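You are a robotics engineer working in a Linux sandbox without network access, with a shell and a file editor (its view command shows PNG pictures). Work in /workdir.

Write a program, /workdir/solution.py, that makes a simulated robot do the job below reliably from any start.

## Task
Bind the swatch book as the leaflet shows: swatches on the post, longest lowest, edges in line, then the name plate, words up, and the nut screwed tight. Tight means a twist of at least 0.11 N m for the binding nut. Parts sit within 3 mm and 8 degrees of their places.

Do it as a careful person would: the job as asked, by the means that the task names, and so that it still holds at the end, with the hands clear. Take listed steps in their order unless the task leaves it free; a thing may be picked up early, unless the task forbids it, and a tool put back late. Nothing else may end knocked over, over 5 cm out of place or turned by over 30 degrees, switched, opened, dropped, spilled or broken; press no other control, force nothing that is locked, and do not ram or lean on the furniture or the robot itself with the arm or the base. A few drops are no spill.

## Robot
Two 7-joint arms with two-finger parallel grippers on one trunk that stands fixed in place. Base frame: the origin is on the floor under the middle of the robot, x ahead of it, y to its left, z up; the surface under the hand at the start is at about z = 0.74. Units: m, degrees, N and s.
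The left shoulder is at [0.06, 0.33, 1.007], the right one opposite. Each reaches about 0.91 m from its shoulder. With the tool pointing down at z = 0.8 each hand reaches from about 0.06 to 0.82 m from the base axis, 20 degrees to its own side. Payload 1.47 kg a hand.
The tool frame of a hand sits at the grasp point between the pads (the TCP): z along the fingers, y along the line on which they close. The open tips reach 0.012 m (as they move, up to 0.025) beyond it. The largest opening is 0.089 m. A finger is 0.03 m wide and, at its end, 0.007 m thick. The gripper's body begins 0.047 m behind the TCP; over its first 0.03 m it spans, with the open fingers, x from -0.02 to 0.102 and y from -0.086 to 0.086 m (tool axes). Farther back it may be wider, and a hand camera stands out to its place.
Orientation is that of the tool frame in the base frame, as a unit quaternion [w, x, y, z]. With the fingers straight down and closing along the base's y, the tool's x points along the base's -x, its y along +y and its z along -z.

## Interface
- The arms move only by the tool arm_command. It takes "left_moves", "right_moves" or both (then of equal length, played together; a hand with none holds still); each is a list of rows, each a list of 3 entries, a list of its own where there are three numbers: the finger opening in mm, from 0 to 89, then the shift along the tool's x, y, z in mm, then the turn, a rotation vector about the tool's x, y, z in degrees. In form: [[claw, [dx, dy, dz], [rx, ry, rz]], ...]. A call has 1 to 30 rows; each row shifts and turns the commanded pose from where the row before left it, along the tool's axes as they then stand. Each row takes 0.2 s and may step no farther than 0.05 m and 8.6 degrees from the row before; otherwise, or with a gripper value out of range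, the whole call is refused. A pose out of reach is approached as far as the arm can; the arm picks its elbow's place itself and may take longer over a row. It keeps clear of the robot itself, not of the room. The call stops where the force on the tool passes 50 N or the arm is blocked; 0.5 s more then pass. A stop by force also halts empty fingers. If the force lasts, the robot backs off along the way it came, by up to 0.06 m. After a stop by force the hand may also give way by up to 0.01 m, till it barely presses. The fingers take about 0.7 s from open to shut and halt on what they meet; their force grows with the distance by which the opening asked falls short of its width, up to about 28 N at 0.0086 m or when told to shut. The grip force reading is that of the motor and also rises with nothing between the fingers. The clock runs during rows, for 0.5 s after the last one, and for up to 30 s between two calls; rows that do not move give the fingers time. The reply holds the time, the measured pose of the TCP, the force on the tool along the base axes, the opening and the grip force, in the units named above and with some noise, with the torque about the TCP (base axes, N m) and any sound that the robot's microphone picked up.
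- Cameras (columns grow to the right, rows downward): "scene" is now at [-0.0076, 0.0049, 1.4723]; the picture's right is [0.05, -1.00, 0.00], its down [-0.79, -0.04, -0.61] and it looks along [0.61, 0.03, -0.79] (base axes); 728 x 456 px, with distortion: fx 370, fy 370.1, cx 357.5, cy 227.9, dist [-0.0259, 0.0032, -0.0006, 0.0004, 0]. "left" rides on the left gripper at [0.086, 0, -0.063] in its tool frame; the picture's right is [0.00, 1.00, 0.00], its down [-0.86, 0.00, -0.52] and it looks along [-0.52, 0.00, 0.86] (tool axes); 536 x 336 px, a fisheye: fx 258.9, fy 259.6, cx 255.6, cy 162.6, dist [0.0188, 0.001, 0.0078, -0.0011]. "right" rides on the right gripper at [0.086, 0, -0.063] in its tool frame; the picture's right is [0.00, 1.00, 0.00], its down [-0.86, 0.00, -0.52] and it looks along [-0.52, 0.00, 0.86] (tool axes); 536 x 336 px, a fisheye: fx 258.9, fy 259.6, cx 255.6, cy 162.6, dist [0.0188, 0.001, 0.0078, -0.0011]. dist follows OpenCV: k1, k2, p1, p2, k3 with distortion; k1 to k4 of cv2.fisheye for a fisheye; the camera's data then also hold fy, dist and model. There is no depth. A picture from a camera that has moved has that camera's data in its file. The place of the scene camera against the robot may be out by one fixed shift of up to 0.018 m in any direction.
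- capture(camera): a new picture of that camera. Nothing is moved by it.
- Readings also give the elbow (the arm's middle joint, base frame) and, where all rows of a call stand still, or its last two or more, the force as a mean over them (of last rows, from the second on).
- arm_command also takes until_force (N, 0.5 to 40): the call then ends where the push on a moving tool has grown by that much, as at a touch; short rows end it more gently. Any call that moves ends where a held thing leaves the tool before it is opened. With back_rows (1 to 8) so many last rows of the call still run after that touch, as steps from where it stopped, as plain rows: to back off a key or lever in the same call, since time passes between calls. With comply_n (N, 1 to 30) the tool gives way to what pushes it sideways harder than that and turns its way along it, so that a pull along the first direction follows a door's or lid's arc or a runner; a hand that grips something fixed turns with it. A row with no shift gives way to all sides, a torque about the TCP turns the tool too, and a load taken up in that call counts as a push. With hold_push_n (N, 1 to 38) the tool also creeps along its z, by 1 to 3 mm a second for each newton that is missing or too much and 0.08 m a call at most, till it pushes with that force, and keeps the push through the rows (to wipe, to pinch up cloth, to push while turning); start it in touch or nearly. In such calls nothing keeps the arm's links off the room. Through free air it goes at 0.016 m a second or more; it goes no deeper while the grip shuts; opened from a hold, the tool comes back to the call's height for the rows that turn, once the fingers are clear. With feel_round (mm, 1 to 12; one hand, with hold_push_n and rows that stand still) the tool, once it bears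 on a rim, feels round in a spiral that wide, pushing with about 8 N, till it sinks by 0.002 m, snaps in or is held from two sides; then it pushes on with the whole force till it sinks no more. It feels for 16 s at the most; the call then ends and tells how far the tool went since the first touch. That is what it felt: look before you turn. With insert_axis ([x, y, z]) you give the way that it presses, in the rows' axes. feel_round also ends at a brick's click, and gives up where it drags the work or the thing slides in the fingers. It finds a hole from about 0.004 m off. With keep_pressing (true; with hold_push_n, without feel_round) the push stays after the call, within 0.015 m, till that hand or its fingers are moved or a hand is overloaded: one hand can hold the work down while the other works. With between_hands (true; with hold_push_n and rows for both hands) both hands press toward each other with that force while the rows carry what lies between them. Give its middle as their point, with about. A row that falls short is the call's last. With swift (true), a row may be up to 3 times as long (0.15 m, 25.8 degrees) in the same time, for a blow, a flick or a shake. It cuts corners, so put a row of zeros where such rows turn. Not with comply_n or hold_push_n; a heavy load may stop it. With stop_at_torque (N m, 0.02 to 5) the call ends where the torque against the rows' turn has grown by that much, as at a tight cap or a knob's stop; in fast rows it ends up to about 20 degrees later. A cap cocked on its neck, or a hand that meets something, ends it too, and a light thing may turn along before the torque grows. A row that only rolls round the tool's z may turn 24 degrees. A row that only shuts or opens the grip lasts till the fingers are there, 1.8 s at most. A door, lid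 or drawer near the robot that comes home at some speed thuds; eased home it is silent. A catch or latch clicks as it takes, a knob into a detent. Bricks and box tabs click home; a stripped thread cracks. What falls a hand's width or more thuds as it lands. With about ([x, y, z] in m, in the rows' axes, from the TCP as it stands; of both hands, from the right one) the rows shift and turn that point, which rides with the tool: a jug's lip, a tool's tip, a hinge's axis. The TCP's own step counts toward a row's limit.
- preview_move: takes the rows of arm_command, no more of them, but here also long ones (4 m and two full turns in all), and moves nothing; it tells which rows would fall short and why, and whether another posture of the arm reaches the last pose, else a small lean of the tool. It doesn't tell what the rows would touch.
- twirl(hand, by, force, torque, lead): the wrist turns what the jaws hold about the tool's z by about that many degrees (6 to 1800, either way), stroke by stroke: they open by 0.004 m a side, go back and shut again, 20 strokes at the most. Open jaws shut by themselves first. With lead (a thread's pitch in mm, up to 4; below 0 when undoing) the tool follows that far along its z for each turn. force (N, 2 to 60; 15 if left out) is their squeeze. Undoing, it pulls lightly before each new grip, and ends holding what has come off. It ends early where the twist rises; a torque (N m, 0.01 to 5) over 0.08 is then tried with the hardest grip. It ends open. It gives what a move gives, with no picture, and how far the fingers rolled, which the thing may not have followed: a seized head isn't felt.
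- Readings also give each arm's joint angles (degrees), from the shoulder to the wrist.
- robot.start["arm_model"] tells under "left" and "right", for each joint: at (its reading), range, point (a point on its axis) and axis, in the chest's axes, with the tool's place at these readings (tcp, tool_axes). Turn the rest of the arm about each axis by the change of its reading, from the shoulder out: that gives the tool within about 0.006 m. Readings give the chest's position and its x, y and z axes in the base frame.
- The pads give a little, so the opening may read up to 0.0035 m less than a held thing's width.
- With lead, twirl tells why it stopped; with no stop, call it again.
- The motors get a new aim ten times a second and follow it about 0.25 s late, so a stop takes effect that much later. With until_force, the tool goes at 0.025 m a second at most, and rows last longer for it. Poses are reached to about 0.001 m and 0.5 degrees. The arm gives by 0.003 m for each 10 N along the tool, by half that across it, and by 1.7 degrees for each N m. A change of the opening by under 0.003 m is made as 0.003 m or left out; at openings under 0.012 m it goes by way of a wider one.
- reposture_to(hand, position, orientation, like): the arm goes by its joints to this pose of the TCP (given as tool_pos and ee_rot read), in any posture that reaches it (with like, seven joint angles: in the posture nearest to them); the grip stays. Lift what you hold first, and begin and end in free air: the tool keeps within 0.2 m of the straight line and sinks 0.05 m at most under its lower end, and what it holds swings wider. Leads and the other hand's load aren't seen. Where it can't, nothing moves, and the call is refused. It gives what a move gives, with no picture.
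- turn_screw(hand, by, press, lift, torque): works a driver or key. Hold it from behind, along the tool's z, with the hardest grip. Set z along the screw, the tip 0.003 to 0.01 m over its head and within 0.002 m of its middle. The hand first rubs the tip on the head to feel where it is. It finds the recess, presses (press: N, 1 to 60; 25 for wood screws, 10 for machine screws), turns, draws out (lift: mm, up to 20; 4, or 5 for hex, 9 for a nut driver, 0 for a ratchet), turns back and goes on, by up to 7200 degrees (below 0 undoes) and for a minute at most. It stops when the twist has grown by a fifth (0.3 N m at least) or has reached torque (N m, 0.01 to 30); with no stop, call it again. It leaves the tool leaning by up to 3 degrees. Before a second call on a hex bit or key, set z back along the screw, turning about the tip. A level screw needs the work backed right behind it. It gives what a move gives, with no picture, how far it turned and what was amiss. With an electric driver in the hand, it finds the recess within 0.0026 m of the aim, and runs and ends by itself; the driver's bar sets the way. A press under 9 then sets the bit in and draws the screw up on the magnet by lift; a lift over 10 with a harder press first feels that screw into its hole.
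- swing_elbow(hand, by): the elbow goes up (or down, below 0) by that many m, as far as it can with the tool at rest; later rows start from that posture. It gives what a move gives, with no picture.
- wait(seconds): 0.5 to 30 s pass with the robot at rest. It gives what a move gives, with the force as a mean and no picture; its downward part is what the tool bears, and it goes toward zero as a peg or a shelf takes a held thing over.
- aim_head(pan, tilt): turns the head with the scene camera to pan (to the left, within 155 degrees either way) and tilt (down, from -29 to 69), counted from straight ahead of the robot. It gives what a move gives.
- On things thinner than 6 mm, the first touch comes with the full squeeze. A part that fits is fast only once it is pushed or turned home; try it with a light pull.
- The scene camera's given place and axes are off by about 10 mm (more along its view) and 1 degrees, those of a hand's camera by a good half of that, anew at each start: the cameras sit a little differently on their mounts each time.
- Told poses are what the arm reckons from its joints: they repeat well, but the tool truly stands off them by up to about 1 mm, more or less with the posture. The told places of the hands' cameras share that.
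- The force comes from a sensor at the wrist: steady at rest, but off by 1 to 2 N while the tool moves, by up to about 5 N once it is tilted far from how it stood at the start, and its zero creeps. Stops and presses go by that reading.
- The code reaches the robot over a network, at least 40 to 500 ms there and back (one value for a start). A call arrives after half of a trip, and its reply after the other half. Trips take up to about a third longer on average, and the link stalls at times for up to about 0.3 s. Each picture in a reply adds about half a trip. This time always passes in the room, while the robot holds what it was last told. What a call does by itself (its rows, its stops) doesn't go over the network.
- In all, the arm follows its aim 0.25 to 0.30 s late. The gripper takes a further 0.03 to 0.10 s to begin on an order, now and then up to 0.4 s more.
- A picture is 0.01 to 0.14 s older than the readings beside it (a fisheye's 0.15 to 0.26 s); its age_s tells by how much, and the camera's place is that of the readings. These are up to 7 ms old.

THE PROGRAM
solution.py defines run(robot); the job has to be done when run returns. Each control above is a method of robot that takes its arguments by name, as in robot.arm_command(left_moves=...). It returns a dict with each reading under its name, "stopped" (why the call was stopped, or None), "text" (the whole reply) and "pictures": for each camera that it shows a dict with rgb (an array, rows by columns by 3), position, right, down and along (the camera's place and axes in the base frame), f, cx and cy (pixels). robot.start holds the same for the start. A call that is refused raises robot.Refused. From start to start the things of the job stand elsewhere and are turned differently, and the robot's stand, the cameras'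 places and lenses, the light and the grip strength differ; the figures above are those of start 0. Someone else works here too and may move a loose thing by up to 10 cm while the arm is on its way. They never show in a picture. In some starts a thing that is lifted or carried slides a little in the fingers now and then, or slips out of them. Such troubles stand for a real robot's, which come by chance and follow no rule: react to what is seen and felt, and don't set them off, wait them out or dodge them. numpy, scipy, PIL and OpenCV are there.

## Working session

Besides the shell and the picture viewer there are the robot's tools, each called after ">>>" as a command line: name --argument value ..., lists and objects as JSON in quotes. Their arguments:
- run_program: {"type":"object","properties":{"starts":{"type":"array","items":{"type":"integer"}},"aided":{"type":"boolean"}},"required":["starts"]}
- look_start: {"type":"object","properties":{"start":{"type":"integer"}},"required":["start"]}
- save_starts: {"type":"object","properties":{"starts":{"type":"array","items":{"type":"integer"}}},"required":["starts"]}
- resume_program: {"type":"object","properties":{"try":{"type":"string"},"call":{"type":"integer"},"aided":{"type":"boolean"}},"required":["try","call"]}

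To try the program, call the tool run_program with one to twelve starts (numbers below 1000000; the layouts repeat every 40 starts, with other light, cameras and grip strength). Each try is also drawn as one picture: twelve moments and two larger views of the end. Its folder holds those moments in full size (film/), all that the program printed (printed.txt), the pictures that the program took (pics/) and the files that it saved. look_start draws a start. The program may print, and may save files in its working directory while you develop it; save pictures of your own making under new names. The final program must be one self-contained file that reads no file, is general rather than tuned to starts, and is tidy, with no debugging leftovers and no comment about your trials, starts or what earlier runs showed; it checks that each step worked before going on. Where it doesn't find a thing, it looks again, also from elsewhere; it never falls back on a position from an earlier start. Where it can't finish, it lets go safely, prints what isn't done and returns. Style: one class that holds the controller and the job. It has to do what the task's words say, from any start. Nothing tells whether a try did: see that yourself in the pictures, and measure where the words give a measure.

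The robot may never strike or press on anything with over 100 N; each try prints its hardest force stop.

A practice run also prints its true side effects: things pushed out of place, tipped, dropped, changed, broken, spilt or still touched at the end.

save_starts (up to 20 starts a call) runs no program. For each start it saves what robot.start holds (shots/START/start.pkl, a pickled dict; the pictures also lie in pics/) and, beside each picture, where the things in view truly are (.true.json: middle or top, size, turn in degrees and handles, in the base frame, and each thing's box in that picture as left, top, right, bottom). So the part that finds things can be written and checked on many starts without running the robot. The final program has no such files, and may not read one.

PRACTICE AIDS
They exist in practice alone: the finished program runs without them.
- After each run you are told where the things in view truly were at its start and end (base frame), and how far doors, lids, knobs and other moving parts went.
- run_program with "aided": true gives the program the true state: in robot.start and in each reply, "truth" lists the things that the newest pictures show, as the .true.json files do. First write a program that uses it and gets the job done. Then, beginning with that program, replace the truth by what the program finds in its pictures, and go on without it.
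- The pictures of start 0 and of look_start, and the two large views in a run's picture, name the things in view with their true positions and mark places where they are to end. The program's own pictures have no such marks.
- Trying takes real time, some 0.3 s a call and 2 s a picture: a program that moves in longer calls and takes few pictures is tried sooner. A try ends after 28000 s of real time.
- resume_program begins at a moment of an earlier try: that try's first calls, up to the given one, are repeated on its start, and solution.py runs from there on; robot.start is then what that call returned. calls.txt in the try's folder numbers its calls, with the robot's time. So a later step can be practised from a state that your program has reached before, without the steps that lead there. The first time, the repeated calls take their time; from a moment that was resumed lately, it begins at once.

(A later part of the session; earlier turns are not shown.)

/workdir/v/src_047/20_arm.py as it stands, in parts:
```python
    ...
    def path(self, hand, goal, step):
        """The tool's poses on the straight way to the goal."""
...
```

View /workdir/v/ends.png

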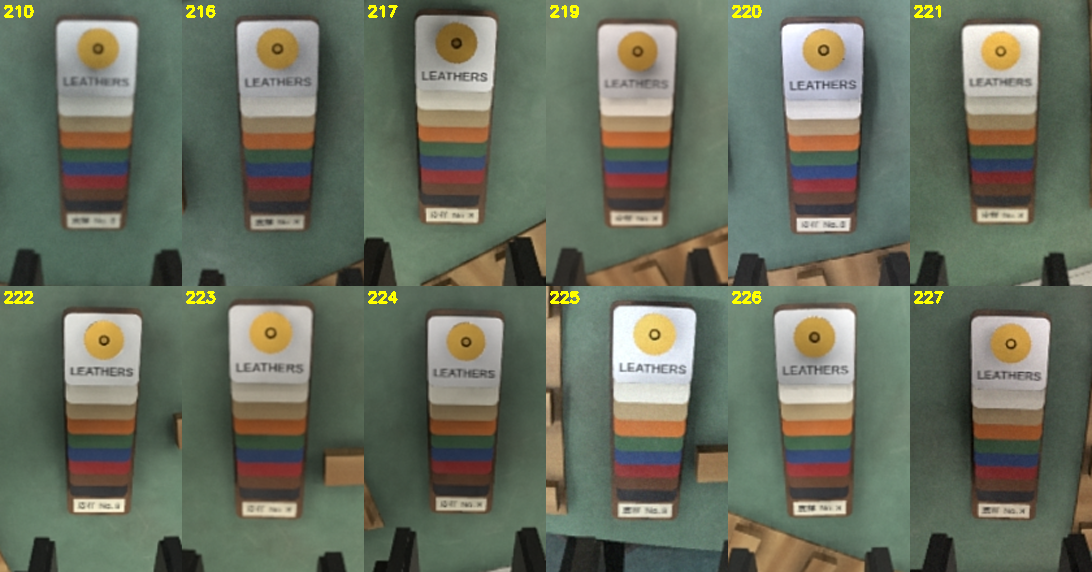

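```bash
cd /workdir; cmp solution.py v/final_047.py && echo same; wc -l solution.py; ls runs | tail -15; for s in 221 222 225; do echo == $s; cat runs/047_start$s/printed.txt; ls runs/047_start$s; done
```

```text
same
1534 solution.py
045_start214
045_start215
046_start210
047_start210
047_start216
047_start217
047_start219
047_start220
047_start221
047_start222
047_start223
047_start224
047_start225
047_start226
047_start227
== 221
The book is bound; the nut bore a twist of 0.20 N m.
calls.txt
film
film.png
pics
printed.txt
solution.py
== 222
The book is bound; the nut bore a twist of 0.21 N m.
calls.txt
film
film.png
pics
printed.txt
solution.py
== 225
The book is bound; the nut bore a twist of 0.20 N m.
calls.txt
film
film.png
pics
printed.txt
solution.py
```

```bash
cd /workdir; cat runs/047_start225/calls.txt | cut -c1-170 | head -250; ls runs/047_start225/pics | grep png | tr '\n' ' '
```

```text
1 2.2 s reposture_to
2 4.8 s arm_command
3 5.1 s capture
4 11.3 s arm_command
5 11.6 s capture
6 15.6 s arm_command
7 16.0 s capture
8 19.9 s arm_command
9 20.3 s capture
10 23.2 s arm_command
11 23.6 s capture
12 27.0 s arm_command
13 27.3 s capture
14 30.6 s reposture_to
15 33.4 s arm_command
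16 35.4 s reposture_to
17 38.1 s arm_command
18 38.4 s capture
19 45.1 s arm_command
20 45.4 s capture
21 49.5 s arm_command
22 49.8 s capture
23 53.8 s arm_command
24 54.1 s capture
25 57.1 s arm_command
26 57.3 s capture
27 63.0 s arm_command
28 63.3 s capture
29 95.2 s arm_command
30 98.2 s arm_command
31 100.0 s reposture_to
32 104.1 s arm_command
33 105.5 s arm_command
34 109.3 s arm_command
35 110.8 s arm_command
36 112.7 s arm_command
37 114.3 s arm_command
38 117.7 s arm_command
39 121.1 s arm_command
40 122.7 s arm_command
41 126.6 s arm_command
42 128.0 s arm_command
43 129.9 s arm_command
44 132.4 s arm_command
45 136.0 s arm_command
46 136.3 s capture
47 138.1 s arm_command
48 140.4 s arm_command
49 144.6 s arm_command
50 146.6 s arm_command
51 147.9 s arm_command
52 149.3 s arm_command
53 150.5 s arm_command
54 151.9 s arm_command
55 155.1 s arm_command
56 157.7 s arm_command
57 159.1 s arm_command
58 160.6 s arm_command
59 162.8 s arm_command
60 163.1 s capture
61 165.9 s arm_command
62 169.8 s arm_command
63 170.1 s capture
64 171.6 s arm_command
65 173.2 s arm_command
66 176.5 s arm_command
67 177.9 s arm_command
68 179.1 s arm_command
69 180.5 s arm_command
70 181.7 s arm_command
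71 185.5 s arm_command
72 185.8 s capture
73 187.2 s arm_command
74 188.8 s arm_command
75 191.3 s arm_command
76 194.8 s arm_command
77 196.0 s arm_command
78 198.9 s arm_command
79 200.3 s arm_command
80 201.8 s arm_command
81 204.0 s arm_command
82 204.3 s capture
83 206.2 s arm_command
84 209.8 s arm_command
85 213.7 s arm_command
86 214.0 s capture
87 215.4 s arm_command
88 217.1 s arm_command
89 220.3 s arm_command
90 221.8 s arm_command
91 223.0 s arm_command
92 224.5 s arm_command
93 225.7 s arm_command
94 229.6 s arm_command
95 229.9 s capture
96 231.4 s arm_command
97 233.1 s arm_command
98 234.2 s arm_command
99 235.9 s arm_command
100 236.9 s arm_command
101 238.6 s arm_command
102 241.0 s arm_command
103 243.8 s arm_command
104 245.2 s arm_command
105 246.6 s arm_command
106 248.8 s arm_command
107 249.2 s capture
108 252.8 s arm_command
109 257.7 s arm_command
110 258.0 s capture
111 261.6 s arm_command
112 261.9 s capture
113 268.1 s arm_command
114 268.4 s capture
115 270.7 s arm_command
116 274.4 s arm_command
117 274.6 s capture
118 276.2 s arm_command
119 277.8 s arm_command
120 281.3 s arm_command
121 282.8 s arm_command
122 284.0 s arm_command
123 285.4 s arm_command
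124 286.9 s arm_command
125 290.7 s arm_command
126 291.0 s capture
127 294.4 s arm_command
128 294.7 s capture
129 300.8 s arm_command
130 301.1 s capture
131 304.2 s arm_command
132 306.5 s arm_command
133 310.1 s arm_command
134 315.1 s arm_command
135 316.1 s arm_command
136 317.6 s arm_command
137 319.5 s arm_command
138 325.8 s arm_command
139 326.1 s capture
140 329.7 s arm_command
141 330.0 s capture
142 336.1 s arm_command
143 336.5 s capture
144 338.9 s arm_command
145 342.5 s arm_command
146 342.9 s capture
147 344.4 s arm_command
148 346.1 s arm_command
149 349.7 s arm_command
150 351.9 s arm_command
151 353.2 s arm_command
152 354.6 s arm_command
153 355.8 s arm_command
154 358.0 s arm_command
155 358.3 s capture
156 359.7 s arm_command
157 360.9 s arm_command
158 364.4 s arm_command
159 367.5 s arm_command
160 369.1 s arm_command
161 370.4 s arm_command
162 374.2 s arm_command
163 374.6 s capture
164 378.9 s arm_command
165 379.2 s capture
166 383.4 s arm_command
167 383.6 s capture
168 389.9 s arm_command
169 390.2 s capture
170 394.9 s arm_command
171 395.2 s capture
172 398.1 s arm_command
173 399.8 s arm_command
174 400.1 s capture
175 401.9 s arm_command
176 404.1 s arm_command
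177 408.3 s arm_command
178 410.6 s arm_command
179 411.8 s arm_command
180 412.9 s arm_command
181 414.1 s arm_command
182 415.3 s arm_command
183 417.6 s arm_command
184 419.2 s arm_command
185 420.7 s arm_command
186 422.2 s arm_command
187 424.4 s arm_command
188 424.7 s capture
189 426.5 s arm_command
190 429.3 s arm_command
191 433.1 s arm_command
192 433.4 s capture
193 434.9 s arm_command
194 436.6 s arm_command
195 439.9 s arm_command
196 441.3 s arm_command
197 442.5 s arm_command
198 443.9 s arm_command
199 445.1 s arm_command
200 448.8 s arm_command
201 449.1 s capture
202 450.6 s arm_command
203 452.2 s arm_command
204 454.6 s arm_command
205 457.4 s arm_command
206 458.9 s arm_command
207 460.4 s arm_command
208 462.6 s arm_command
209 462.9 s capture
210 465.0 s arm_command
211 468.2 s arm_command
212 472.1 s arm_command
213 472.4 s capture
214 473.9 s arm_command
215 475.5 s arm_command
216 478.9 s arm_command
217 480.6 s arm_command
218 481.8 s arm_command
219 483.2 s arm_command
220 484.6 s arm_command
221 488.4 s arm_command
222 488.7 s capture
223 490.3 s arm_command
224 492.1 s arm_command
225 494.6 s arm_command
226 497.2 s arm_command
227 498.6 s arm_command
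228 500.1 s arm_command
229 502.4 s arm_command
230 502.6 s capture
231 504.5 s arm_command
232 507.3 s arm_command
233 511.4 s arm_command
234 511.6 s capture
235 513.1 s arm_command
236 514.7 s arm_command
237 518.2 s arm_command
238 520.3 s arm_command
239 521.5 s arm_command
240 523.1 s arm_command
241 524.4 s arm_command
242 528.0 s arm_command
243 528.3 s capture
244 529.7 s arm_command
245 531.4 s arm_command
246 533.8 s arm_command
247 536.3 s arm_command
248 537.7 s arm_command
249 539.2 s arm_command
250 541.4 s arm_command
000_left.png 000_right.png 000_scene.png 003_left.png 007_left.png 009_left.png 012_left.png 014_left.png 017_left.png 023_right.png 027_right.png 029_right.png 032_right.png 034_right.png 037_right.png 061_right.png 077_right.png 081_right.png 091_right.png 103_right.png 108_left.png 118_left.png 132_left.png 135_right.png 138_right.png 140_right.png 143_right.png 153_right.png 156_right.png 158_right.png 169_right.png 171_right.png 173_right.png 176_right.png 186_right.png 195_right.png 197_right.png 199_right.png 202_right.png 204_right.png 207_right.png 222_right.png 227_left.png 236_left.png 245_left.png 249_right.png 259_right.png 268_right.png 272_left.png 282_left.png 290_left.png 293_left.png 303_left.png 315_left.png 321_right.png 330_right.png 342_right.png 346_left.png 356_left.png 364_left.png 367_right.png 378_right.png 388_right.png 391_right.png 401_right.png 407_right.png 413_right.png 426_right.png 429_right.png 437_right.png 439_right.png 447_right.png 452_left.png 462_left.png 471_left.png 536_left.png 
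```

```bash
cd /workdir; cat > /tmp/sheet.py <<'EOF'
import sys, glob, os
from PIL import Image, ImageDraw
run=sys.argv[1]; lo=int(sys.argv[2]); hi=int(sys.argv[3]); out=sys.argv[4]
fs=[f for f in sorted(glob.glob(f'runs/{run}/pics/*.png')) if lo<=int(os.path.basename(f)[:3])<=hi]
W,H=400,250
cols=5
rows=(len(fs)+cols-1)//cols
im=Image.new('RGB',(W*cols,H*rows))
d=ImageDraw.Draw(im)
for i,f in enumerate(fs):
    p=Image.open(f).convert('RGB').resize((W,H))
    x,y=(i%cols)*W,(i//cols)*H
    im.paste(p,(x,y)); d.rectangle([x,y,x+90,y+12],fill='black'); d.text((x+2,y),os.path.basename(f)[:-4],fill='yellow')
im.save(out); print(len(fs), im.size)
EOF
python3 /tmp/sheet.py 047_start225 130 230 v/s225a.png; python3 /tmp/sheet.py 047_start225 280 460 v/s225b.png
```

```text
21 (2000, 1250)
24 (2000, 1250)
```

View /workdir/v/s225a.png

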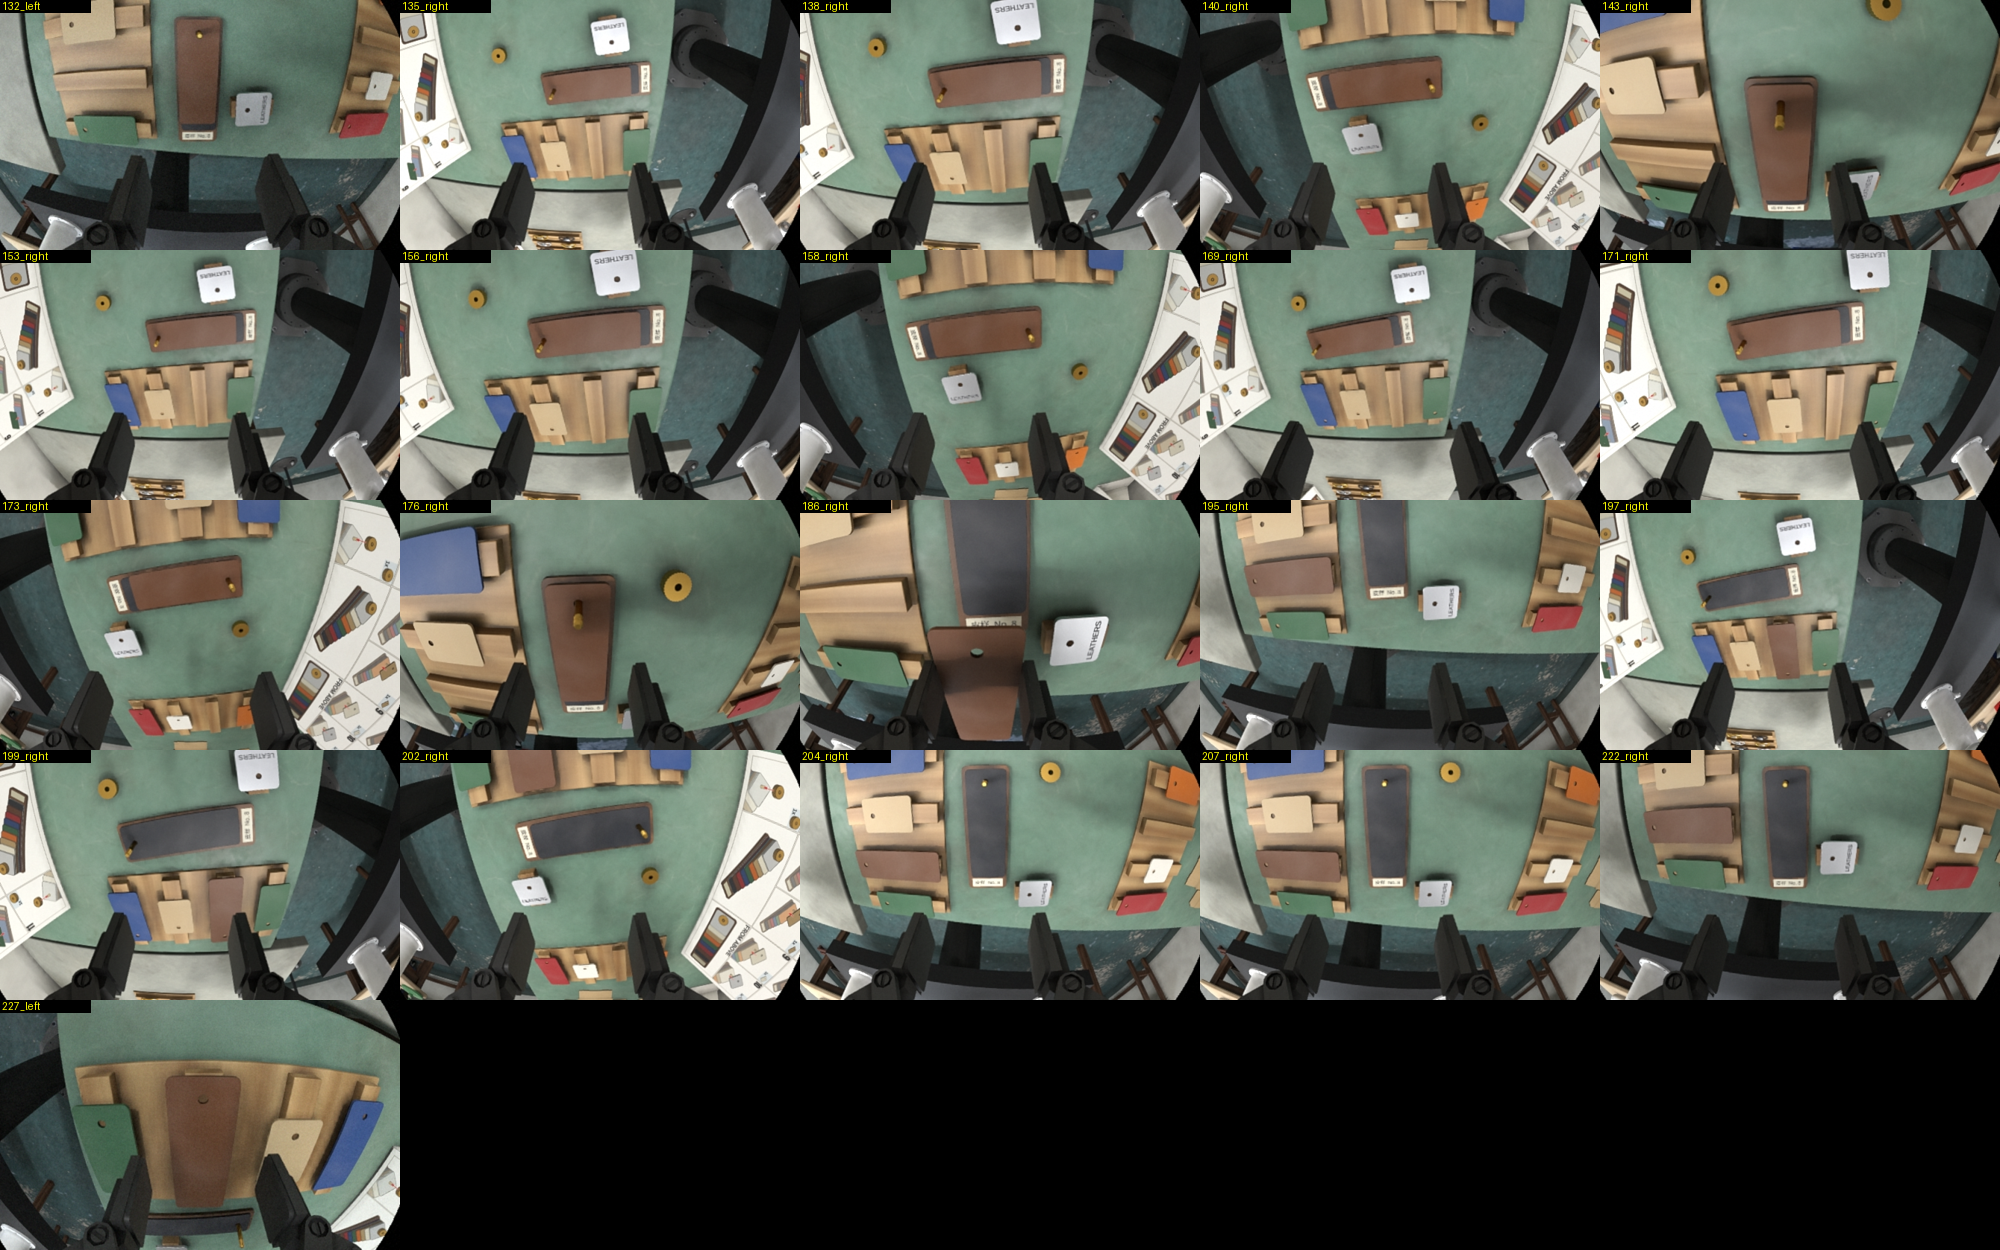

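```bash
cd /workdir; ls; cat final.sh mk.sh; grep -n "def " solution.py
```

```text
__pycache__
ba.py
ba2.py
base.py
col.py
core.py
dev.py
dl.sh
e1.py
ed.py
ends.py
eng.py
feas.py
final.sh
lay.py
lg.sh
marg.py
mk.sh
mont.py
odd.sh
off.py
orth.py
p1.py
p2.py
p3.py
pics
r1.py
r2.py
r3.py
r4.py
r_drop.py
r_flip.py
res.py
runs
shots
solution.py
src
start0
sum.sh
t_book.py
t_col.py
t_find.py
t_grasp.py
t_hard.py
t_held.py
t_held2.py
t_held3.py
t_hull.py
t_layer.py
t_line.py
t_on.py
t_place.py
t_post.py
t_post2.py
t_post3.py
t_shove.py
t_shove2.py
t_sight.py
t_stat.py
t_stock.py
t_stock2.py
t_up.py
t_votes.py
t_words.py
truth.py
v
x_flip.py
x_lean.py
x_tw.py
#!/bin/bash
cd /workdir; cat src/*.py | grep -v '#D$' > solution.py; python3 -m py_compile solution.py && wc -l solution.py
#!/bin/bash
# usage: mk.sh [extra files]  -> solution.py
cd /workdir; cat src/*.py > core.py; cat core.py "$@" > solution.py
17:def shape(name, length, colour, width=0.05, thick=0.0029, end=0.016, corner=0.006,
70:def frame(position=(0, 0, 0), turn=(0, 0, 0)):
78:def level(position, heading):
82:def apply(pose, points):
86:def raised(pose, by):
90:def turn_of(pose):
94:def split(pose):
102:def heading_of(pose):
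106:def tilt_of(pose):
110:def wrap(angle):
114:def apart(a, b):
119:def middle(part, pose):
123:def footprint(part, margin=0.0):
129:def centred(part, pose, change):
135:def finger_room(part, grip):
141:def tip_reach(opening):
145:def finger_tips(tool, opening):
150:def soles(tool, width, margin=0.0005):
156:def cells(points):
162:def paint(image, points, value):
167:def distinct(part, found, least):
177:def layer_height(count):
182:def nearest_hand(pose):
186:def other_hand(hand):
190:def adjust(errors, values, weight, scale, rounds=4):
203:    def __init__(self, robot):
224:    def measure_arm(self, hand):
237:    def tool(self, hand):
242:    def opening(self, hand):
245:    def spare_reach(self, hand, tool):
252:    def bearing(self, hand, pose):
257:    def within_reach(self, hand, tool, point, axis=None):
267:    def wrist_turn(self, hand, goal):
277:    def send(self, hand, rows, **stops):
288:    def path(self, hand, goal, step):
299:    def move(self, hand, goal, step=0.035, still=0, **stops):
305:    def shift(self, hand, way, step=0.035, still=0, **stops):
311:    def set_claw(self, hand, opening):
315:    def miss(self, hand, goal):
320:    def settle(self, hand, goal, point=(0, 0, 0)):
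334:    def lower(self, hand, by, force=3, step=0.004):
338:    def reposture(self, hand, goal):
347:    def carrying_height(self, hand):
352:    def rise(self, hand):
357:    def travel(self, hand, goal, still=2):
378:    def park(self, hand):
386:    def is_holding(self, hand):
393:    def told_mount(self, hand):
401:    def look(self, hand):
405:    def make_view(self, hand, picture):
420:    def hide(self, view, points):
425:    def camera(self, view):
428:    def project(self, view, points, camera=None):
438:    def sample(image, pixels):
443:    def colours(self, view, points):
448:    def top_view(self, view, centre, radius, cell):
455:    def tint(rgb):
460:    def likeness(self, rgb, colour, hue=0.11, light=0.45):
467:    def part_likeness(self, rgb, part):
470:    def table_likeness(self, rgb, hand):
473:    def learn_table_colour(self, view):
482:    def outline(self, part):
512:    def find_edges(self, view, part, pose, span):
519:        def pixels(of):
548:    def edge_errors(self, view, pose, found, camera=None):
553:    def fit(self, views, part, pose, place=0.004, height=0.0, tilt=0.0, turn=10.0):
559:        def changed(by):
562:        def errors(by):
571:    def edge_support(self, view, part, pose):
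578:    def support(self, view, part, pose, edges=(0, 1, 2, 3)):
581:    def face_likeness(self, view, part, pose):
586:    def hole_contrast(self, view, pose):
594:    def words_contrast(self, view, pose):
600:    def book_likeness(self, view, pose):
611:    def fit_book(self, view, pose):
613:        def shown(option):
622:    def turned_over(part, pose):
627:    def turn_hole_first(self, view, part, pose):
636:    def candidates(self, view, part, centre, radius, headings):
646:        def mean(image, rows, columns, down=0, right=0):
672:    def has_face_of(self, view, part, pose):
682:    def is_shown(self, view, part, pose):
688:    def find(self, view, part, centre, radius, headings=None, slack=0.003):
702:    def fit_aslant(self, views, part, pose):
710:    def find_post(self, view, near):
724:    def crooked_layers(self, view, share):
739:    def find_nut(self, view):
751:    def look_at(self, hand, point, heading, height):
759:    def calibrate(self, hand, views, places):
774:        def unpack(values):
781:        def errors(values):
796:    def survey(self, hand):
818:    def lies_flat(self, part, pose):
822:    def note_place(self, hand, part, pose):
828:    def see_again(self, view, part):
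845:    def is_possible(self, part, pose):
851:    def sightings(self, view, part, point):
862:    def confirm(self, part, pose):
877:    def locate(self, part):
890:    def find_laid_out(self, views, part):
905:    def take_stock(self):
918:    def map_work_space(self):
929:    def outlines(self, without):
942:    def ground(self, without):
949:    def free_room(self, without=None):
959:    def spots():
963:    def bareness(self, spots):
967:    def feel_table(self, hand):
986:    def book_margin(self, posts, heading, room):
988:        def at(points):
999:    def better_place(self):
1016:    def shape_grasp(self, hand, part, hold, follow, sideways, ground):
1036:    def grasp_merit(self, part, grasp, goal, ground):
1053:    def choose_grasp(self, part, goal, hands):
1072:    def hover(self, hand, tool):
1076:    def pick(self, part, goal=None):
1107:    def grip(self, part, grasp, goal):
1124:    def pushes(self, part):
1148:    def shove(self, part, grasp):
1177:    def release(self, hand):
1186:    def put_back(self, hand):
1200:    def see_held(self, view):
1207:        def shown(pose):
1225:    def is_boss_up(self, hand):
1235:    def quarter_turns(self, hand, heading):
1237:        def tool(height, lean, along):
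1245:    def turn_over(self):
1247:        def margin(hand, heading):
1276:    def inspect(self, hand):
1286:    def bring_book(self):
1300:    def thread(self, hand):
1329:    def slide_down(self, hand):
1345:    def is_on_post(self, view, part):
1360:    def lies_on_stack(self, part):
1367:    def add(self, part):
1397:    def square_up(self, hand):
1414:    def steady(self, hand):
1429:    def roll(self, hand, by, sink=0.0, **stops):
1434:    def tighten(self, hand):
1445:    def screw(self, hand, helper):
1481:    def bind(self):
1510:    def clear_hands(self):
1521:    def run(self):
1533:def run(robot):
```

View /workdir/v/s225b.png

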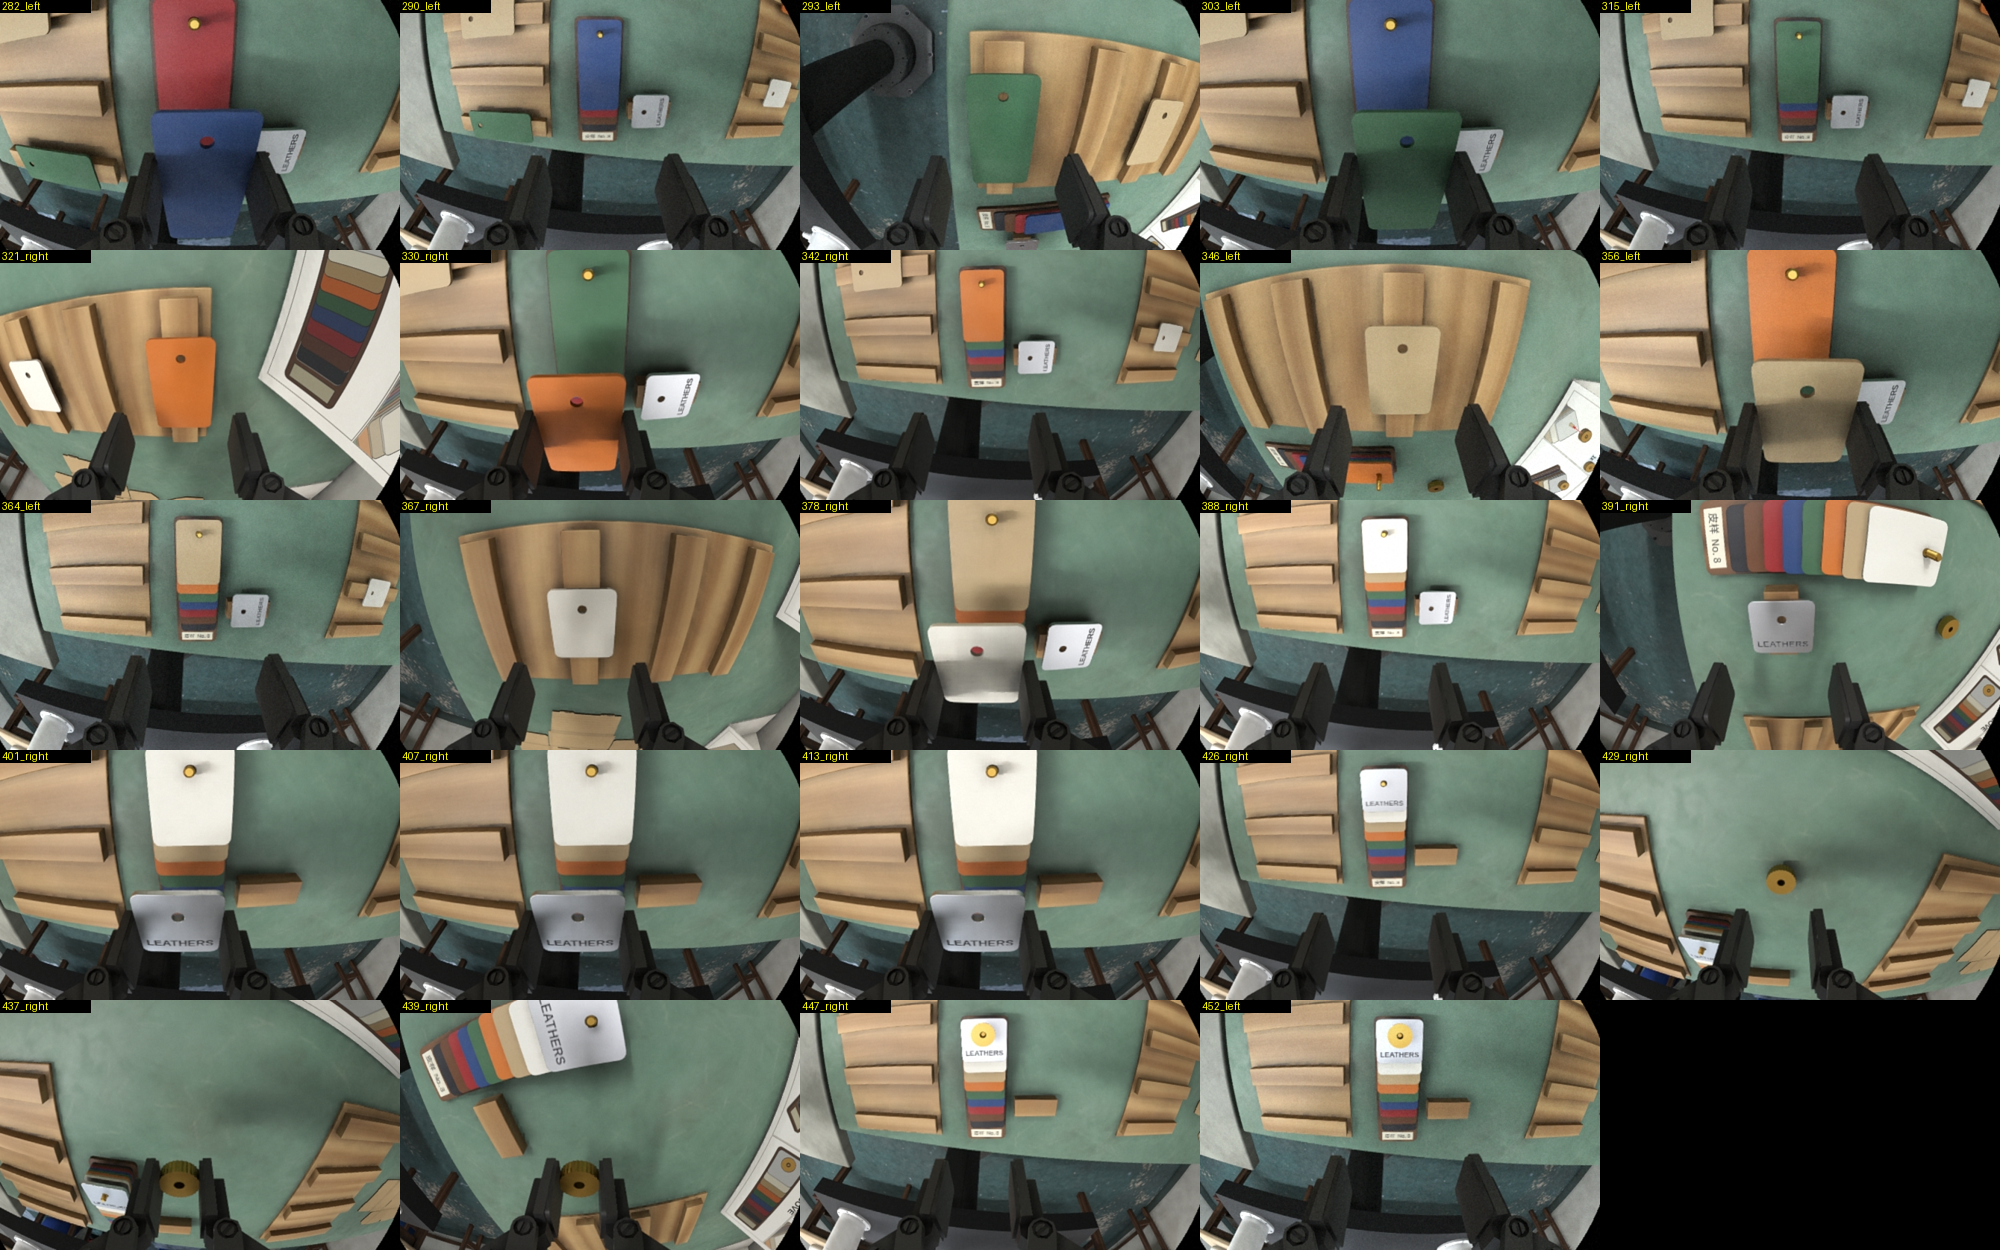

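```bash
cd /workdir; sed -n 1,70p solution.py; sed -n 480,760p solution.py
```

```text
"""Bind the leather swatch book: swatches on the post, longest lowest, then name plate and nut.

All lengths are in m and all angles in degrees. A pose is a 4 x 4 matrix in the base frame.
A part's own frame lies on its top face in the middle of its hole (the board's: at the foot
of its post), with x toward the near end and z up. The direction of x is its heading.
"""
import itertools
from contextlib import suppress
from types import SimpleNamespace as Record

import cv2
import numpy as np
from scipy import ndimage
from scipy.spatial.transform import Rotation


def shape(name, length, colour, width=0.05, thick=0.0029, end=0.016, corner=0.006,
          hole=0.0067, top=0.0198, grip=0.025, shiny=False):
    """A flat part. end and grip: from its hole to its near end and back to where it is gripped;
    top: its height where it is laid out."""
    return Record(name=name, length=length, colour=np.array(colour, float), width=width, thick=thick,
                  end=end, corner=corner, hole=hole, top=top, grip=grip, shiny=shiny)


SWATCHES = [
    shape("black swatch", 0.154, (52, 52, 52)),
    shape("brown swatch", 0.141, (106, 76, 58)),
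    shape("red swatch", 0.128, (136, 55, 54)),
    shape("blue swatch", 0.115, (62, 79, 115)),
    shape("green swatch", 0.102, (78, 105, 78)),
    shape("orange swatch", 0.089, (183, 104, 50)),
    shape("tan swatch", 0.076, (175, 150, 110)),
    shape("white swatch", 0.063, (203, 196, 179)),
]
PLATE = shape("name plate", 0.049, (177, 179, 174), thick=0.004, grip=0.015, shiny=True)
NUT = shape("binding nut", 0.0245, (150, 117, 52), width=0.0245, thick=0.0127, end=0.01225,
            corner=0.01225, hole=0.0062, top=0.0127, grip=0, shiny=True)
WHEEL = 0.009            # the nut's thickness without its boss
BOARD = shape("back board", 0.179, (105, 81, 61), width=0.058, thick=0.005, end=0.02,
              hole=0, top=0.005, grip=0.045)
LABEL = shape("label", 0.014, (215, 210, 190), width=0.047, thick=0, end=-0.143, corner=0.001, hole=0)
POST = Record(top=0.044, pitch=0.001, colour=np.array((190, 150, 60.0)), glare=np.array((255, 250, 170.0)))
REST = shape("share of a swatch rest", 0.157, (0, 0, 0), width=0.08, end=0.0785, top=0.005)
RAIL = shape("rail under a swatch", 0.144, (0, 0, 0), width=0.026, end=0.072, top=0.017)
BLOCK = shape("block under the plate", 0.06, (0, 0, 0), width=0.026, end=0.03, top=0.016)
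LAYERS = SWATCHES + [PLATE]
PARTS = LAYERS + [NUT, BOARD]
TIGHT = 0.11             # N m
ALLOWED = Record(shift=0.003, turn=8)
MAP = Record(corner=(0.1, -0.6), cell=0.002, size=(450, 600))

HANDS = {"left": 1, "right": -1}
# How far the finger tips stand beyond the TCP, by the opening.
TIP_REACH = ((0, 0.023, 0.03, 0.05, 0.06, 0.07, 0.089),
             (0.0244, 0.0252, 0.025, 0.0229, 0.0212, 0.0189, 0.0124))
WIDE_OPEN = 0.089
CAMERA_TIP = (0.102, 0, -0.047)     # the hand's outermost point, in the tool frame
# Points all over the hand's body, wrist and camera, in the tool frame, from rows of (x, half width, z).
HULL = np.array([(x, y, z) for ends in (((-0.02, 0.086, -0.047), (-0.02, 0.086, -0.08)),
                                        ((-0.02, 0.06, -0.047), (-0.115, 0.06, -0.21)),
                                        ((0.02, 0.04, -0.047), (0.102, 0.04, -0.047)))
                 for x, half, z in np.linspace(*ends, 25) for y in np.linspace(-half, half, 25)])
CARRY_HEIGHT = 0.06      # of the finger tips over the table: clear of the post
FACE_DOWN = np.diag([1.0, -1, -1, 1])
STILL = np.zeros((2, 3))
# Where a hole is aimed, from the post's middle as it is seen, while it does not go on.
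AIMS = 0.0008 * np.array([(0, 0), (0, 0), (1, 0), (-1, 0), (0, 1), (0, -1), (2, 0), (-2, 0)])


def frame(position=(0, 0, 0), turn=(0, 0, 0)):
    # -------------------------------------------------------------- outlines

    def outline(self, part):
        """Points on a part's top edges, their normals, and which edge each is on (4: the hole).

        The label stands in for the board's far edge, which it outshines.
        """
        x, y = part.length / 2 - part.corner, part.width / 2 - part.corner
        rim = []
        for edge, (a, b) in enumerate((((x, -y), (x, y)), ((x, y), (-x, y)),
                                       ((-x, y), (-x, -y)), ((-x, -y), (x, -y)))):
            count = int(np.hypot(a[0] - b[0], a[1] - b[1]) / 0.0025)
            rim += [(np.add(a, np.subtract(b, a) * (i + 0.5) / count), 90 * edge, edge)
                    for i in range(count)]
            arc = 2 if count else 8
            rim += [(np.array(b), 90 * (edge + (i + 0.5) / arc), (edge + 2 * i // arc) % 4)
                    for i in range(arc)]
        centres, angles, edges = (np.array(column) for column in zip(*rim))
        normals = np.column_stack([np.cos(np.radians(angles)), np.sin(np.radians(angles)), 0 * angles])
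        points = np.column_stack([centres + (part.end - part.length / 2, 0), 0 * angles])
        points += part.corner * normals
        if part.hole:
            angles = np.arange(20) * np.pi / 10
            ring = np.column_stack([np.cos(angles), np.sin(angles), 0 * angles])
            points, normals = np.vstack([points, ring * part.hole / 2]), np.vstack([normals, -ring])
            edges = np.append(edges, [4] * 20)
        if part is BOARD:
            label, kept = self.outline(LABEL), points[:, 0] > LABEL.end - LABEL.length
            points, normals = np.vstack([points[kept], label[0]]), np.vstack([normals[kept], label[1]])
            edges = np.append(edges[kept], [2] * len(label[2]))
        return points, normals, edges

    def find_edges(self, view, part, pose, span):
        """Across each point of the outline, the sharpest change of colour within span pixels."""
        points, normals, edges = self.outline(part)
        eye = apply(np.linalg.inv(pose), self.camera(view)[:3, 3])
        label = (edges == 2) & (part is BOARD)
        wall = np.outer((((eye - points) * normals).sum(1) > 0) & ~label, (0, 0, part.thick))

        def pixels(of):
            return self.project(view, apply(pose, of))

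        along = pixels(points + 1e-4 * np.cross((0, 0, 1), normals)) - pixels(points)
        along /= np.linalg.norm(along, axis=1, keepdims=True)
        across = along[:, ::-1] * (-1, 1)
        wall_width = abs(((pixels(points - wall) - pixels(points)) * across).sum(1))
        if part.colour.max() < 60:      # a dark part's side wall cannot be told from its face
            points = points - wall
        expected = pixels(points)
        offsets = np.arange(-span - 1.5, span + 1.6, 0.5)
        grid = (expected[:, None, None] + offsets[:, None, None] * across[:, None, None]
                + np.array([-1, 0, 1])[:, None] * along[:, None, None])
        profile = self.sample(view.rgb, grid).mean(2)
        change = np.linalg.norm(profile[:, 3:] - profile[:, :-3], axis=2)
        before, peak, after = change[:, :-2], change[:, 1:-1], change[:, 2:]
        offsets = offsets[1:-4] + 0.75
        colour = np.where(label[:, None], LABEL.colour, part.colour)[:, None]
        own = 0.2 + self.likeness(profile[:, :-5], colour, hue=0.16, light=0.8)
        merit = own * peak * (peak >= before) * (peak >= after) * np.exp(-(offsets / span) ** 2)
        best = np.arange(len(points)), merit.argmax(1)
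        bend = np.minimum(before[best] - 2 * peak[best] + after[best], -1e-3)
        offset = offsets[best[1]] + 0.25 * np.clip((before[best] - after[best]) / bend, -1, 1)
        seen = self.sample(view.free, grid[:, [0, len(offsets) // 2, -1], 1]).min(1) > 0.99
        sharp = (merit[best] > 0) * np.clip(peak[best] / 8 - 0.75, 0, 1)
        return Record(points=points, edges=edges, across=across, seen=seen, sharp=sharp,
                      pixels=expected + offset[:, None] * across, offset=offset, wall=wall_width,
                      weight=seen * sharp / (1 + (wall_width / 2) ** 2))

    def edge_errors(self, view, pose, found, camera=None):
        """By how many pixels a part at this pose misses the edges found."""
        pixels = self.project(view, apply(pose, found.points), camera)
        return ((pixels - found.pixels) * found.across).sum(1)

    def fit(self, views, part, pose, place=0.004, height=0.0, tilt=0.0, turn=10.0):
        """Fit a part's outline to the views, from a pose that may be off by about so much."""
        leeway = np.array([place, place, height, tilt, tilt, turn * (part is not NUT)]) + 1e-9
        widest = place * views[0].lens["f"] / np.linalg.norm(pose[:3, 3] - self.camera(views[0])[:3, 3])
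        change = np.zeros(6)

        def changed(by):
            return pose @ frame(*np.split(by * leeway, 2))

        def errors(by):
            return np.concatenate([self.edge_errors(view, changed(by), edges) for view, edges in zip(views, found)])

        for share in (1, 0.7, 0.45, 0.25, 0):
            span = max(2, round(widest * share))
            found = [self.find_edges(view, part, changed(change), span) for view in views]
            change = adjust(errors, change, np.concatenate([edges.weight for edges in found]), span / 4)
        return changed(change)

    def edge_support(self, view, part, pose):
        """From 0 to 1: how well the picture shows the near end, a side, the far end, a side, the hole."""
        found = self.find_edges(view, part, pose, 2)
        hits = found.sharp * (abs(found.offset) < 1 + found.wall / 2)
        sides = [hits[found.seen & (found.edges == edge)] for edge in range(5)]
        return np.array([side.sum() / max(len(side), 3) for side in sides])

    def support(self, view, part, pose, edges=(0, 1, 2, 3)):
        return self.edge_support(view, part, pose)[list(edges)].mean()

    def face_likeness(self, view, part, pose):
        """How well the top face has the part's colour."""
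        rgb, free = self.colours(view, apply(pose, footprint(part, -0.004)))
        return self.part_likeness(rgb[free], part).mean() if free.any() else 0

    def hole_contrast(self, view, pose):
        """How much the place of the hole stands out from the face round it."""
        angles = np.arange(12) * np.pi / 6
        rings = np.multiply.outer((0.001, 0.002, 0.003, 0.0055),
                                  np.column_stack([np.cos(angles), np.sin(angles), 0 * angles]))
        rgb, free = self.colours(view, apply(pose, rings))
        return np.linalg.norm(rgb[:3] - np.median(rgb[3], axis=0), axis=2).mean() if free.all() else None

    def words_contrast(self, view, pose):
        """How much darker the line of the name plate's words is than the face on both sides of it."""
        lines = [[(x, y, 0) for y in np.linspace(-0.02, 0.02, 41)] for x in (-0.0295, -0.0235, -0.0175)]
        before, words, after = self.tint(self.colours(view, apply(pose, lines))[0])[..., 2].mean(1)
        return (before + after) / 2 - words

    def book_likeness(self, view, pose):
        """How well the label and each layer's free strip show their colours where they belong."""
        strips = [(LABEL.end - LABEL.length + 0.003, 0, LABEL.colour)]
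        strips += [(part.end - part.length + 0.004, layer_height(i + 1), part.colour)
                   for i, part in enumerate(LAYERS[:self.stacked])]
        scores = []
        for x, z, colour in strips:
            rgb, free = self.colours(view, apply(pose, [(x, y, z) for y in np.linspace(-0.02, 0.02, 9)]))
            scores.append(np.mean(self.likeness(rgb, colour, hue=0.14, light=0.6) * free))
        return np.array(scores)

    def fit_book(self, view, pose):
        """Fit the board from several starts: its edges are easily taken for the layers' beside them."""
        def shown(option):
            ends = [self.support(view, part, raised(option, layer_height(index + 1)), [2])
                    for index, part in enumerate(LAYERS[:self.stacked])]
            return self.support(view, BOARD, option) + np.mean([self.support(view, LABEL, option)] * 3 + ends)

        return max((self.fit([view], BOARD, pose @ frame((x, y, 0)), place=0.002, turn=1)
                    for x in (-0.004, 0, 0.004) for y in (-0.004, 0, 0.004)), key=shown)

    @staticmethod
    def turned_over(part, pose):
        """The poses that give the same outline as this one."""
        step = 90 if part is PLATE else 360 if part is NUT else 180
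        return [centred(part, pose, level((0, 0, 0), turn)) for turn in range(0, 360, step)]

    def turn_hole_first(self, view, part, pose):
        """Of the poses with the same outline, the one that has the hole, words or label right."""
        poses = self.turned_over(part, pose)
        if part is BOARD:
            return max(poses, key=lambda option: self.book_likeness(view, option).sum())
        if part is PLATE:
            return max(poses, key=lambda option: self.words_contrast(view, option))
        return max(poses, key=lambda option: self.hole_contrast(view, option) or 8)

    def candidates(self, view, part, centre, radius, headings):
        """Level poses round centre at which a top view looks like the part, best first."""
        cell = 0.001 if part is NUT else 0.002
        _, rgb, free = self.top_view(view, centre, radius + 0.6 * part.length, cell)
        rgb = cv2.GaussianBlur(rgb, (0, 0), 0.6)
        table = self.table_likeness(rgb, view.hand)
        inside = free * (1 - table if part is BOARD else self.part_likeness(rgb, part))
        slopes = [slope * free[..., None] for slope in np.gradient(self.tint(rgb) * (1.5, 1.5, 1), axis=(0, 1))]
        length, width, size = round(part.length / cell), round(part.width / cell), len(rgb)

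        def mean(image, rows, columns, down=0, right=0):
            return np.roll(cv2.blur(image, (columns, rows)), (-down, -right), (0, 1))

        found = []
        for heading in headings:
            cos, sin = np.cos(np.radians(heading)), np.sin(np.radians(heading))
            ends = (np.linalg.norm(cos * slopes[0] + sin * slopes[1], axis=2)
                    - np.linalg.norm(cos * slopes[1] - sin * slopes[0], axis=2)) / 0.05
            maps = np.dstack([np.clip(ends, 0, 1), np.clip(-ends, 0, 1), inside, table]).astype(np.float32)
            warp = cv2.getRotationMatrix2D((size // 2, size // 2), -float(heading), 1)
            ends, sides, face, around = cv2.split(cv2.warpAffine(maps, warp, (size, size)))
            ends, sides = cv2.dilate(ends, np.ones((3, 1))), cv2.dilate(sides, np.ones((1, 3)))
            score = sum(mean(ends, 1, width * 2 // 3, sign * length // 2, 0)
                        + mean(sides, length * 2 // 3, 1, 0, sign * width // 2) for sign in (1, -1)) / 4
            score *= mean(face, *((length - 4, width - 4) if part is not NUT else (17, 17)))
            if part is BOARD or part is NUT:
                score *= 0.25 + sum(mean(around, 3, width, sign * (length // 2 + 6), 0)
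                                    + mean(around, length, 3, 0, sign * (width // 2 + 6))
                                    for sign in (1, -1)) * 0.75 / 4
            for _ in range(2):
                _, best, _, (column, row) = cv2.minMaxLoc(score)
                cv2.circle(score, (column, row), width // 2, 0, -1)
                offset = (row - size // 2) * cell + part.length / 2 - part.end, (column - size // 2) * cell, 0
                found.append((best, level(centre, heading) @ frame(offset)))
        return distinct(part, found, 0.1)[:3]

    def has_face_of(self, view, part, pose):
        """Whether the view shows the part's label, words, dark hole or colour there."""
        if part is BOARD:
            return self.book_likeness(view, pose)[0] > 0.4
        if part is PLATE:
            return self.words_contrast(view, pose) > 0.05
        if part is NUT:
            return (self.hole_contrast(view, pose) or 0) > 25 or self.face_likeness(view, part, pose) > 0.45
        return self.face_likeness(view, part, pose) > 0.15

    def is_shown(self, view, part, pose):
        """Whether the view shows the part there. Light parts stand out, so more is asked of them."""
        edges = self.edge_support(view, part, pose)[:4]
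        return (edges.min() > 0.3 and edges.mean() > (0.92 if part.colour.mean() > 130 else 0.75)
                and self.has_face_of(view, part, pose))

    def find(self, view, part, centre, radius, headings=None, slack=0.003):
        """The part's pose if it shows within radius of centre (its top's middle), else None."""
        if headings is None or part is NUT:
            headings = [0] if part is NUT else range(0, 180, 4)
        best, best_score = None, 0
        for score, pose in self.candidates(view, part, centre, radius, headings):
            pose = self.fit([view], part, self.turn_hole_first(view, part, pose), height=slack)
            pose = self.turn_hole_first(view, part, pose)
            score *= self.support(view, part, pose) ** 2
            at_height = abs(pose[2, 3] - centre[2]) < 2 * slack + 0.002
            if score > best_score and at_height and self.is_shown(view, part, pose):
                best, best_score = pose, score
        return best

    def fit_aslant(self, views, part, pose):
        """Fit a part that may lean on something, starting from several tilts."""
        tilts = [(0, 0, 0), (18, 0, 0), (-18, 0, 0), (0, 12, 0), (0, -12, 0)]
        poses = [self.fit(views, part, centred(part, pose, frame(turn=tilt)), place=0.006, height=0.01, tilt=10)
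                 for tilt in tilts]
        pose = max(poses, key=lambda option: sum(self.support(view, part, option) for view in views))
        return self.turn_hole_first(views[-1], part, pose)

    def find_post(self, view, near):
        """The top of the post, seen from straight above as the middle of rings; None if unseen."""
        cell = 0.00015
        points, rgb, free = self.top_view(view, near, 0.009, cell)
        radii = np.hypot(*np.mgrid[-30:31, -30:31]) * cell
        rings = [np.exp(-((radii - radius) / 0.0002) ** 2) for radius in np.arange(0.0015, 0.0037, 0.0003)]
        means = np.array([cv2.filter2D(rgb, -1, ring / ring.sum()) for ring in rings])
        contrast = np.sqrt((np.diff(means, axis=0) ** 2).sum((0, 3)))
        face = cv2.blur(rgb, (17, 17))
        brass = self.likeness(face, POST.colour, 0.25, 1.0) + self.likeness(face, POST.glare, 0.17, 0.2)
        merit = contrast * (brass > 0.4) * ndimage.binary_erosion(free, iterations=24)
        best = np.unravel_index(merit.argmax(), merit.shape)
        return points[best] if merit[best] > 5 else None

    def crooked_layers(self, view, share):
        """The names of the layers whose free end lies aside by over this share of what is allowed."""
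        names = []
        for index, part in enumerate(LAYERS):
            pose = raised(self.places[BOARD.name], layer_height(index + 1))
            radius = part.length - part.end - (0.004 if part is PLATE else 0.007)
            allowed = radius * min(np.radians(ALLOWED.turn), ALLOWED.shift / (part.length / 2 - part.end))
            rgb = self.colours(view, apply(pose, [(-radius, y, 0) for y in np.linspace(-0.045, 0.045, 91)]))[0]
            own = self.likeness(rgb, np.median(rgb[35:56], axis=0), hue=0.07, light=0.3)
            scores = np.convolve(own, [-1] * 6 + [1] * 49 + [-1] * 6, "valid")      # by the mm
            fine = abs(np.linspace(-0.015, 0.015, 31)) < share * allowed + 0.0005
            if scores[~fine].max() > scores[fine].max() + 0.5:
                names.append(part.name)
        return names

    def find_nut(self, view):
        """The pose of the nut on the post; None if it does not show there."""
        book = self.places[BOARD.name]
        down = layer_height(len(LAYERS)) + NUT.thick
        poses = [self.fit([view], NUT, raised(book, down + gap), place=0.003, height=0.002)
                 for gap in (0, 0.003, 0.006)]
        pose = max(poses, key=lambda option: self.support(view, NUT, option, range(5)))
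        shown = self.support(view, NUT, pose) > (0.55 if self.face_likeness(view, NUT, pose) > 0.2 else 0.8)
        return pose if shown and apart(pose, book) < 0.004 else None

    # ---------------------------------------------------------------- survey

    def look_at(self, hand, point, heading, height):
        """A picture of a point, from so high over the table and with the camera at this heading."""
        camera, point = self.mount[hand][:3, 3], np.array([min(point[0], self.far), point[1], self.table[hand]])
        ahead = camera[0] - (height - camera[2]) * np.tan(np.radians(20))
        pose = level(point, heading) @ frame((-ahead, 0, height)) @ FACE_DOWN
        self.travel(hand, self.within_reach(hand, pose, point), still=3)
        return self.look(hand)

    def calibrate(self, hand, views, places):
        """Adjust the camera's mount till all views agree on where the swatches lie."""
```

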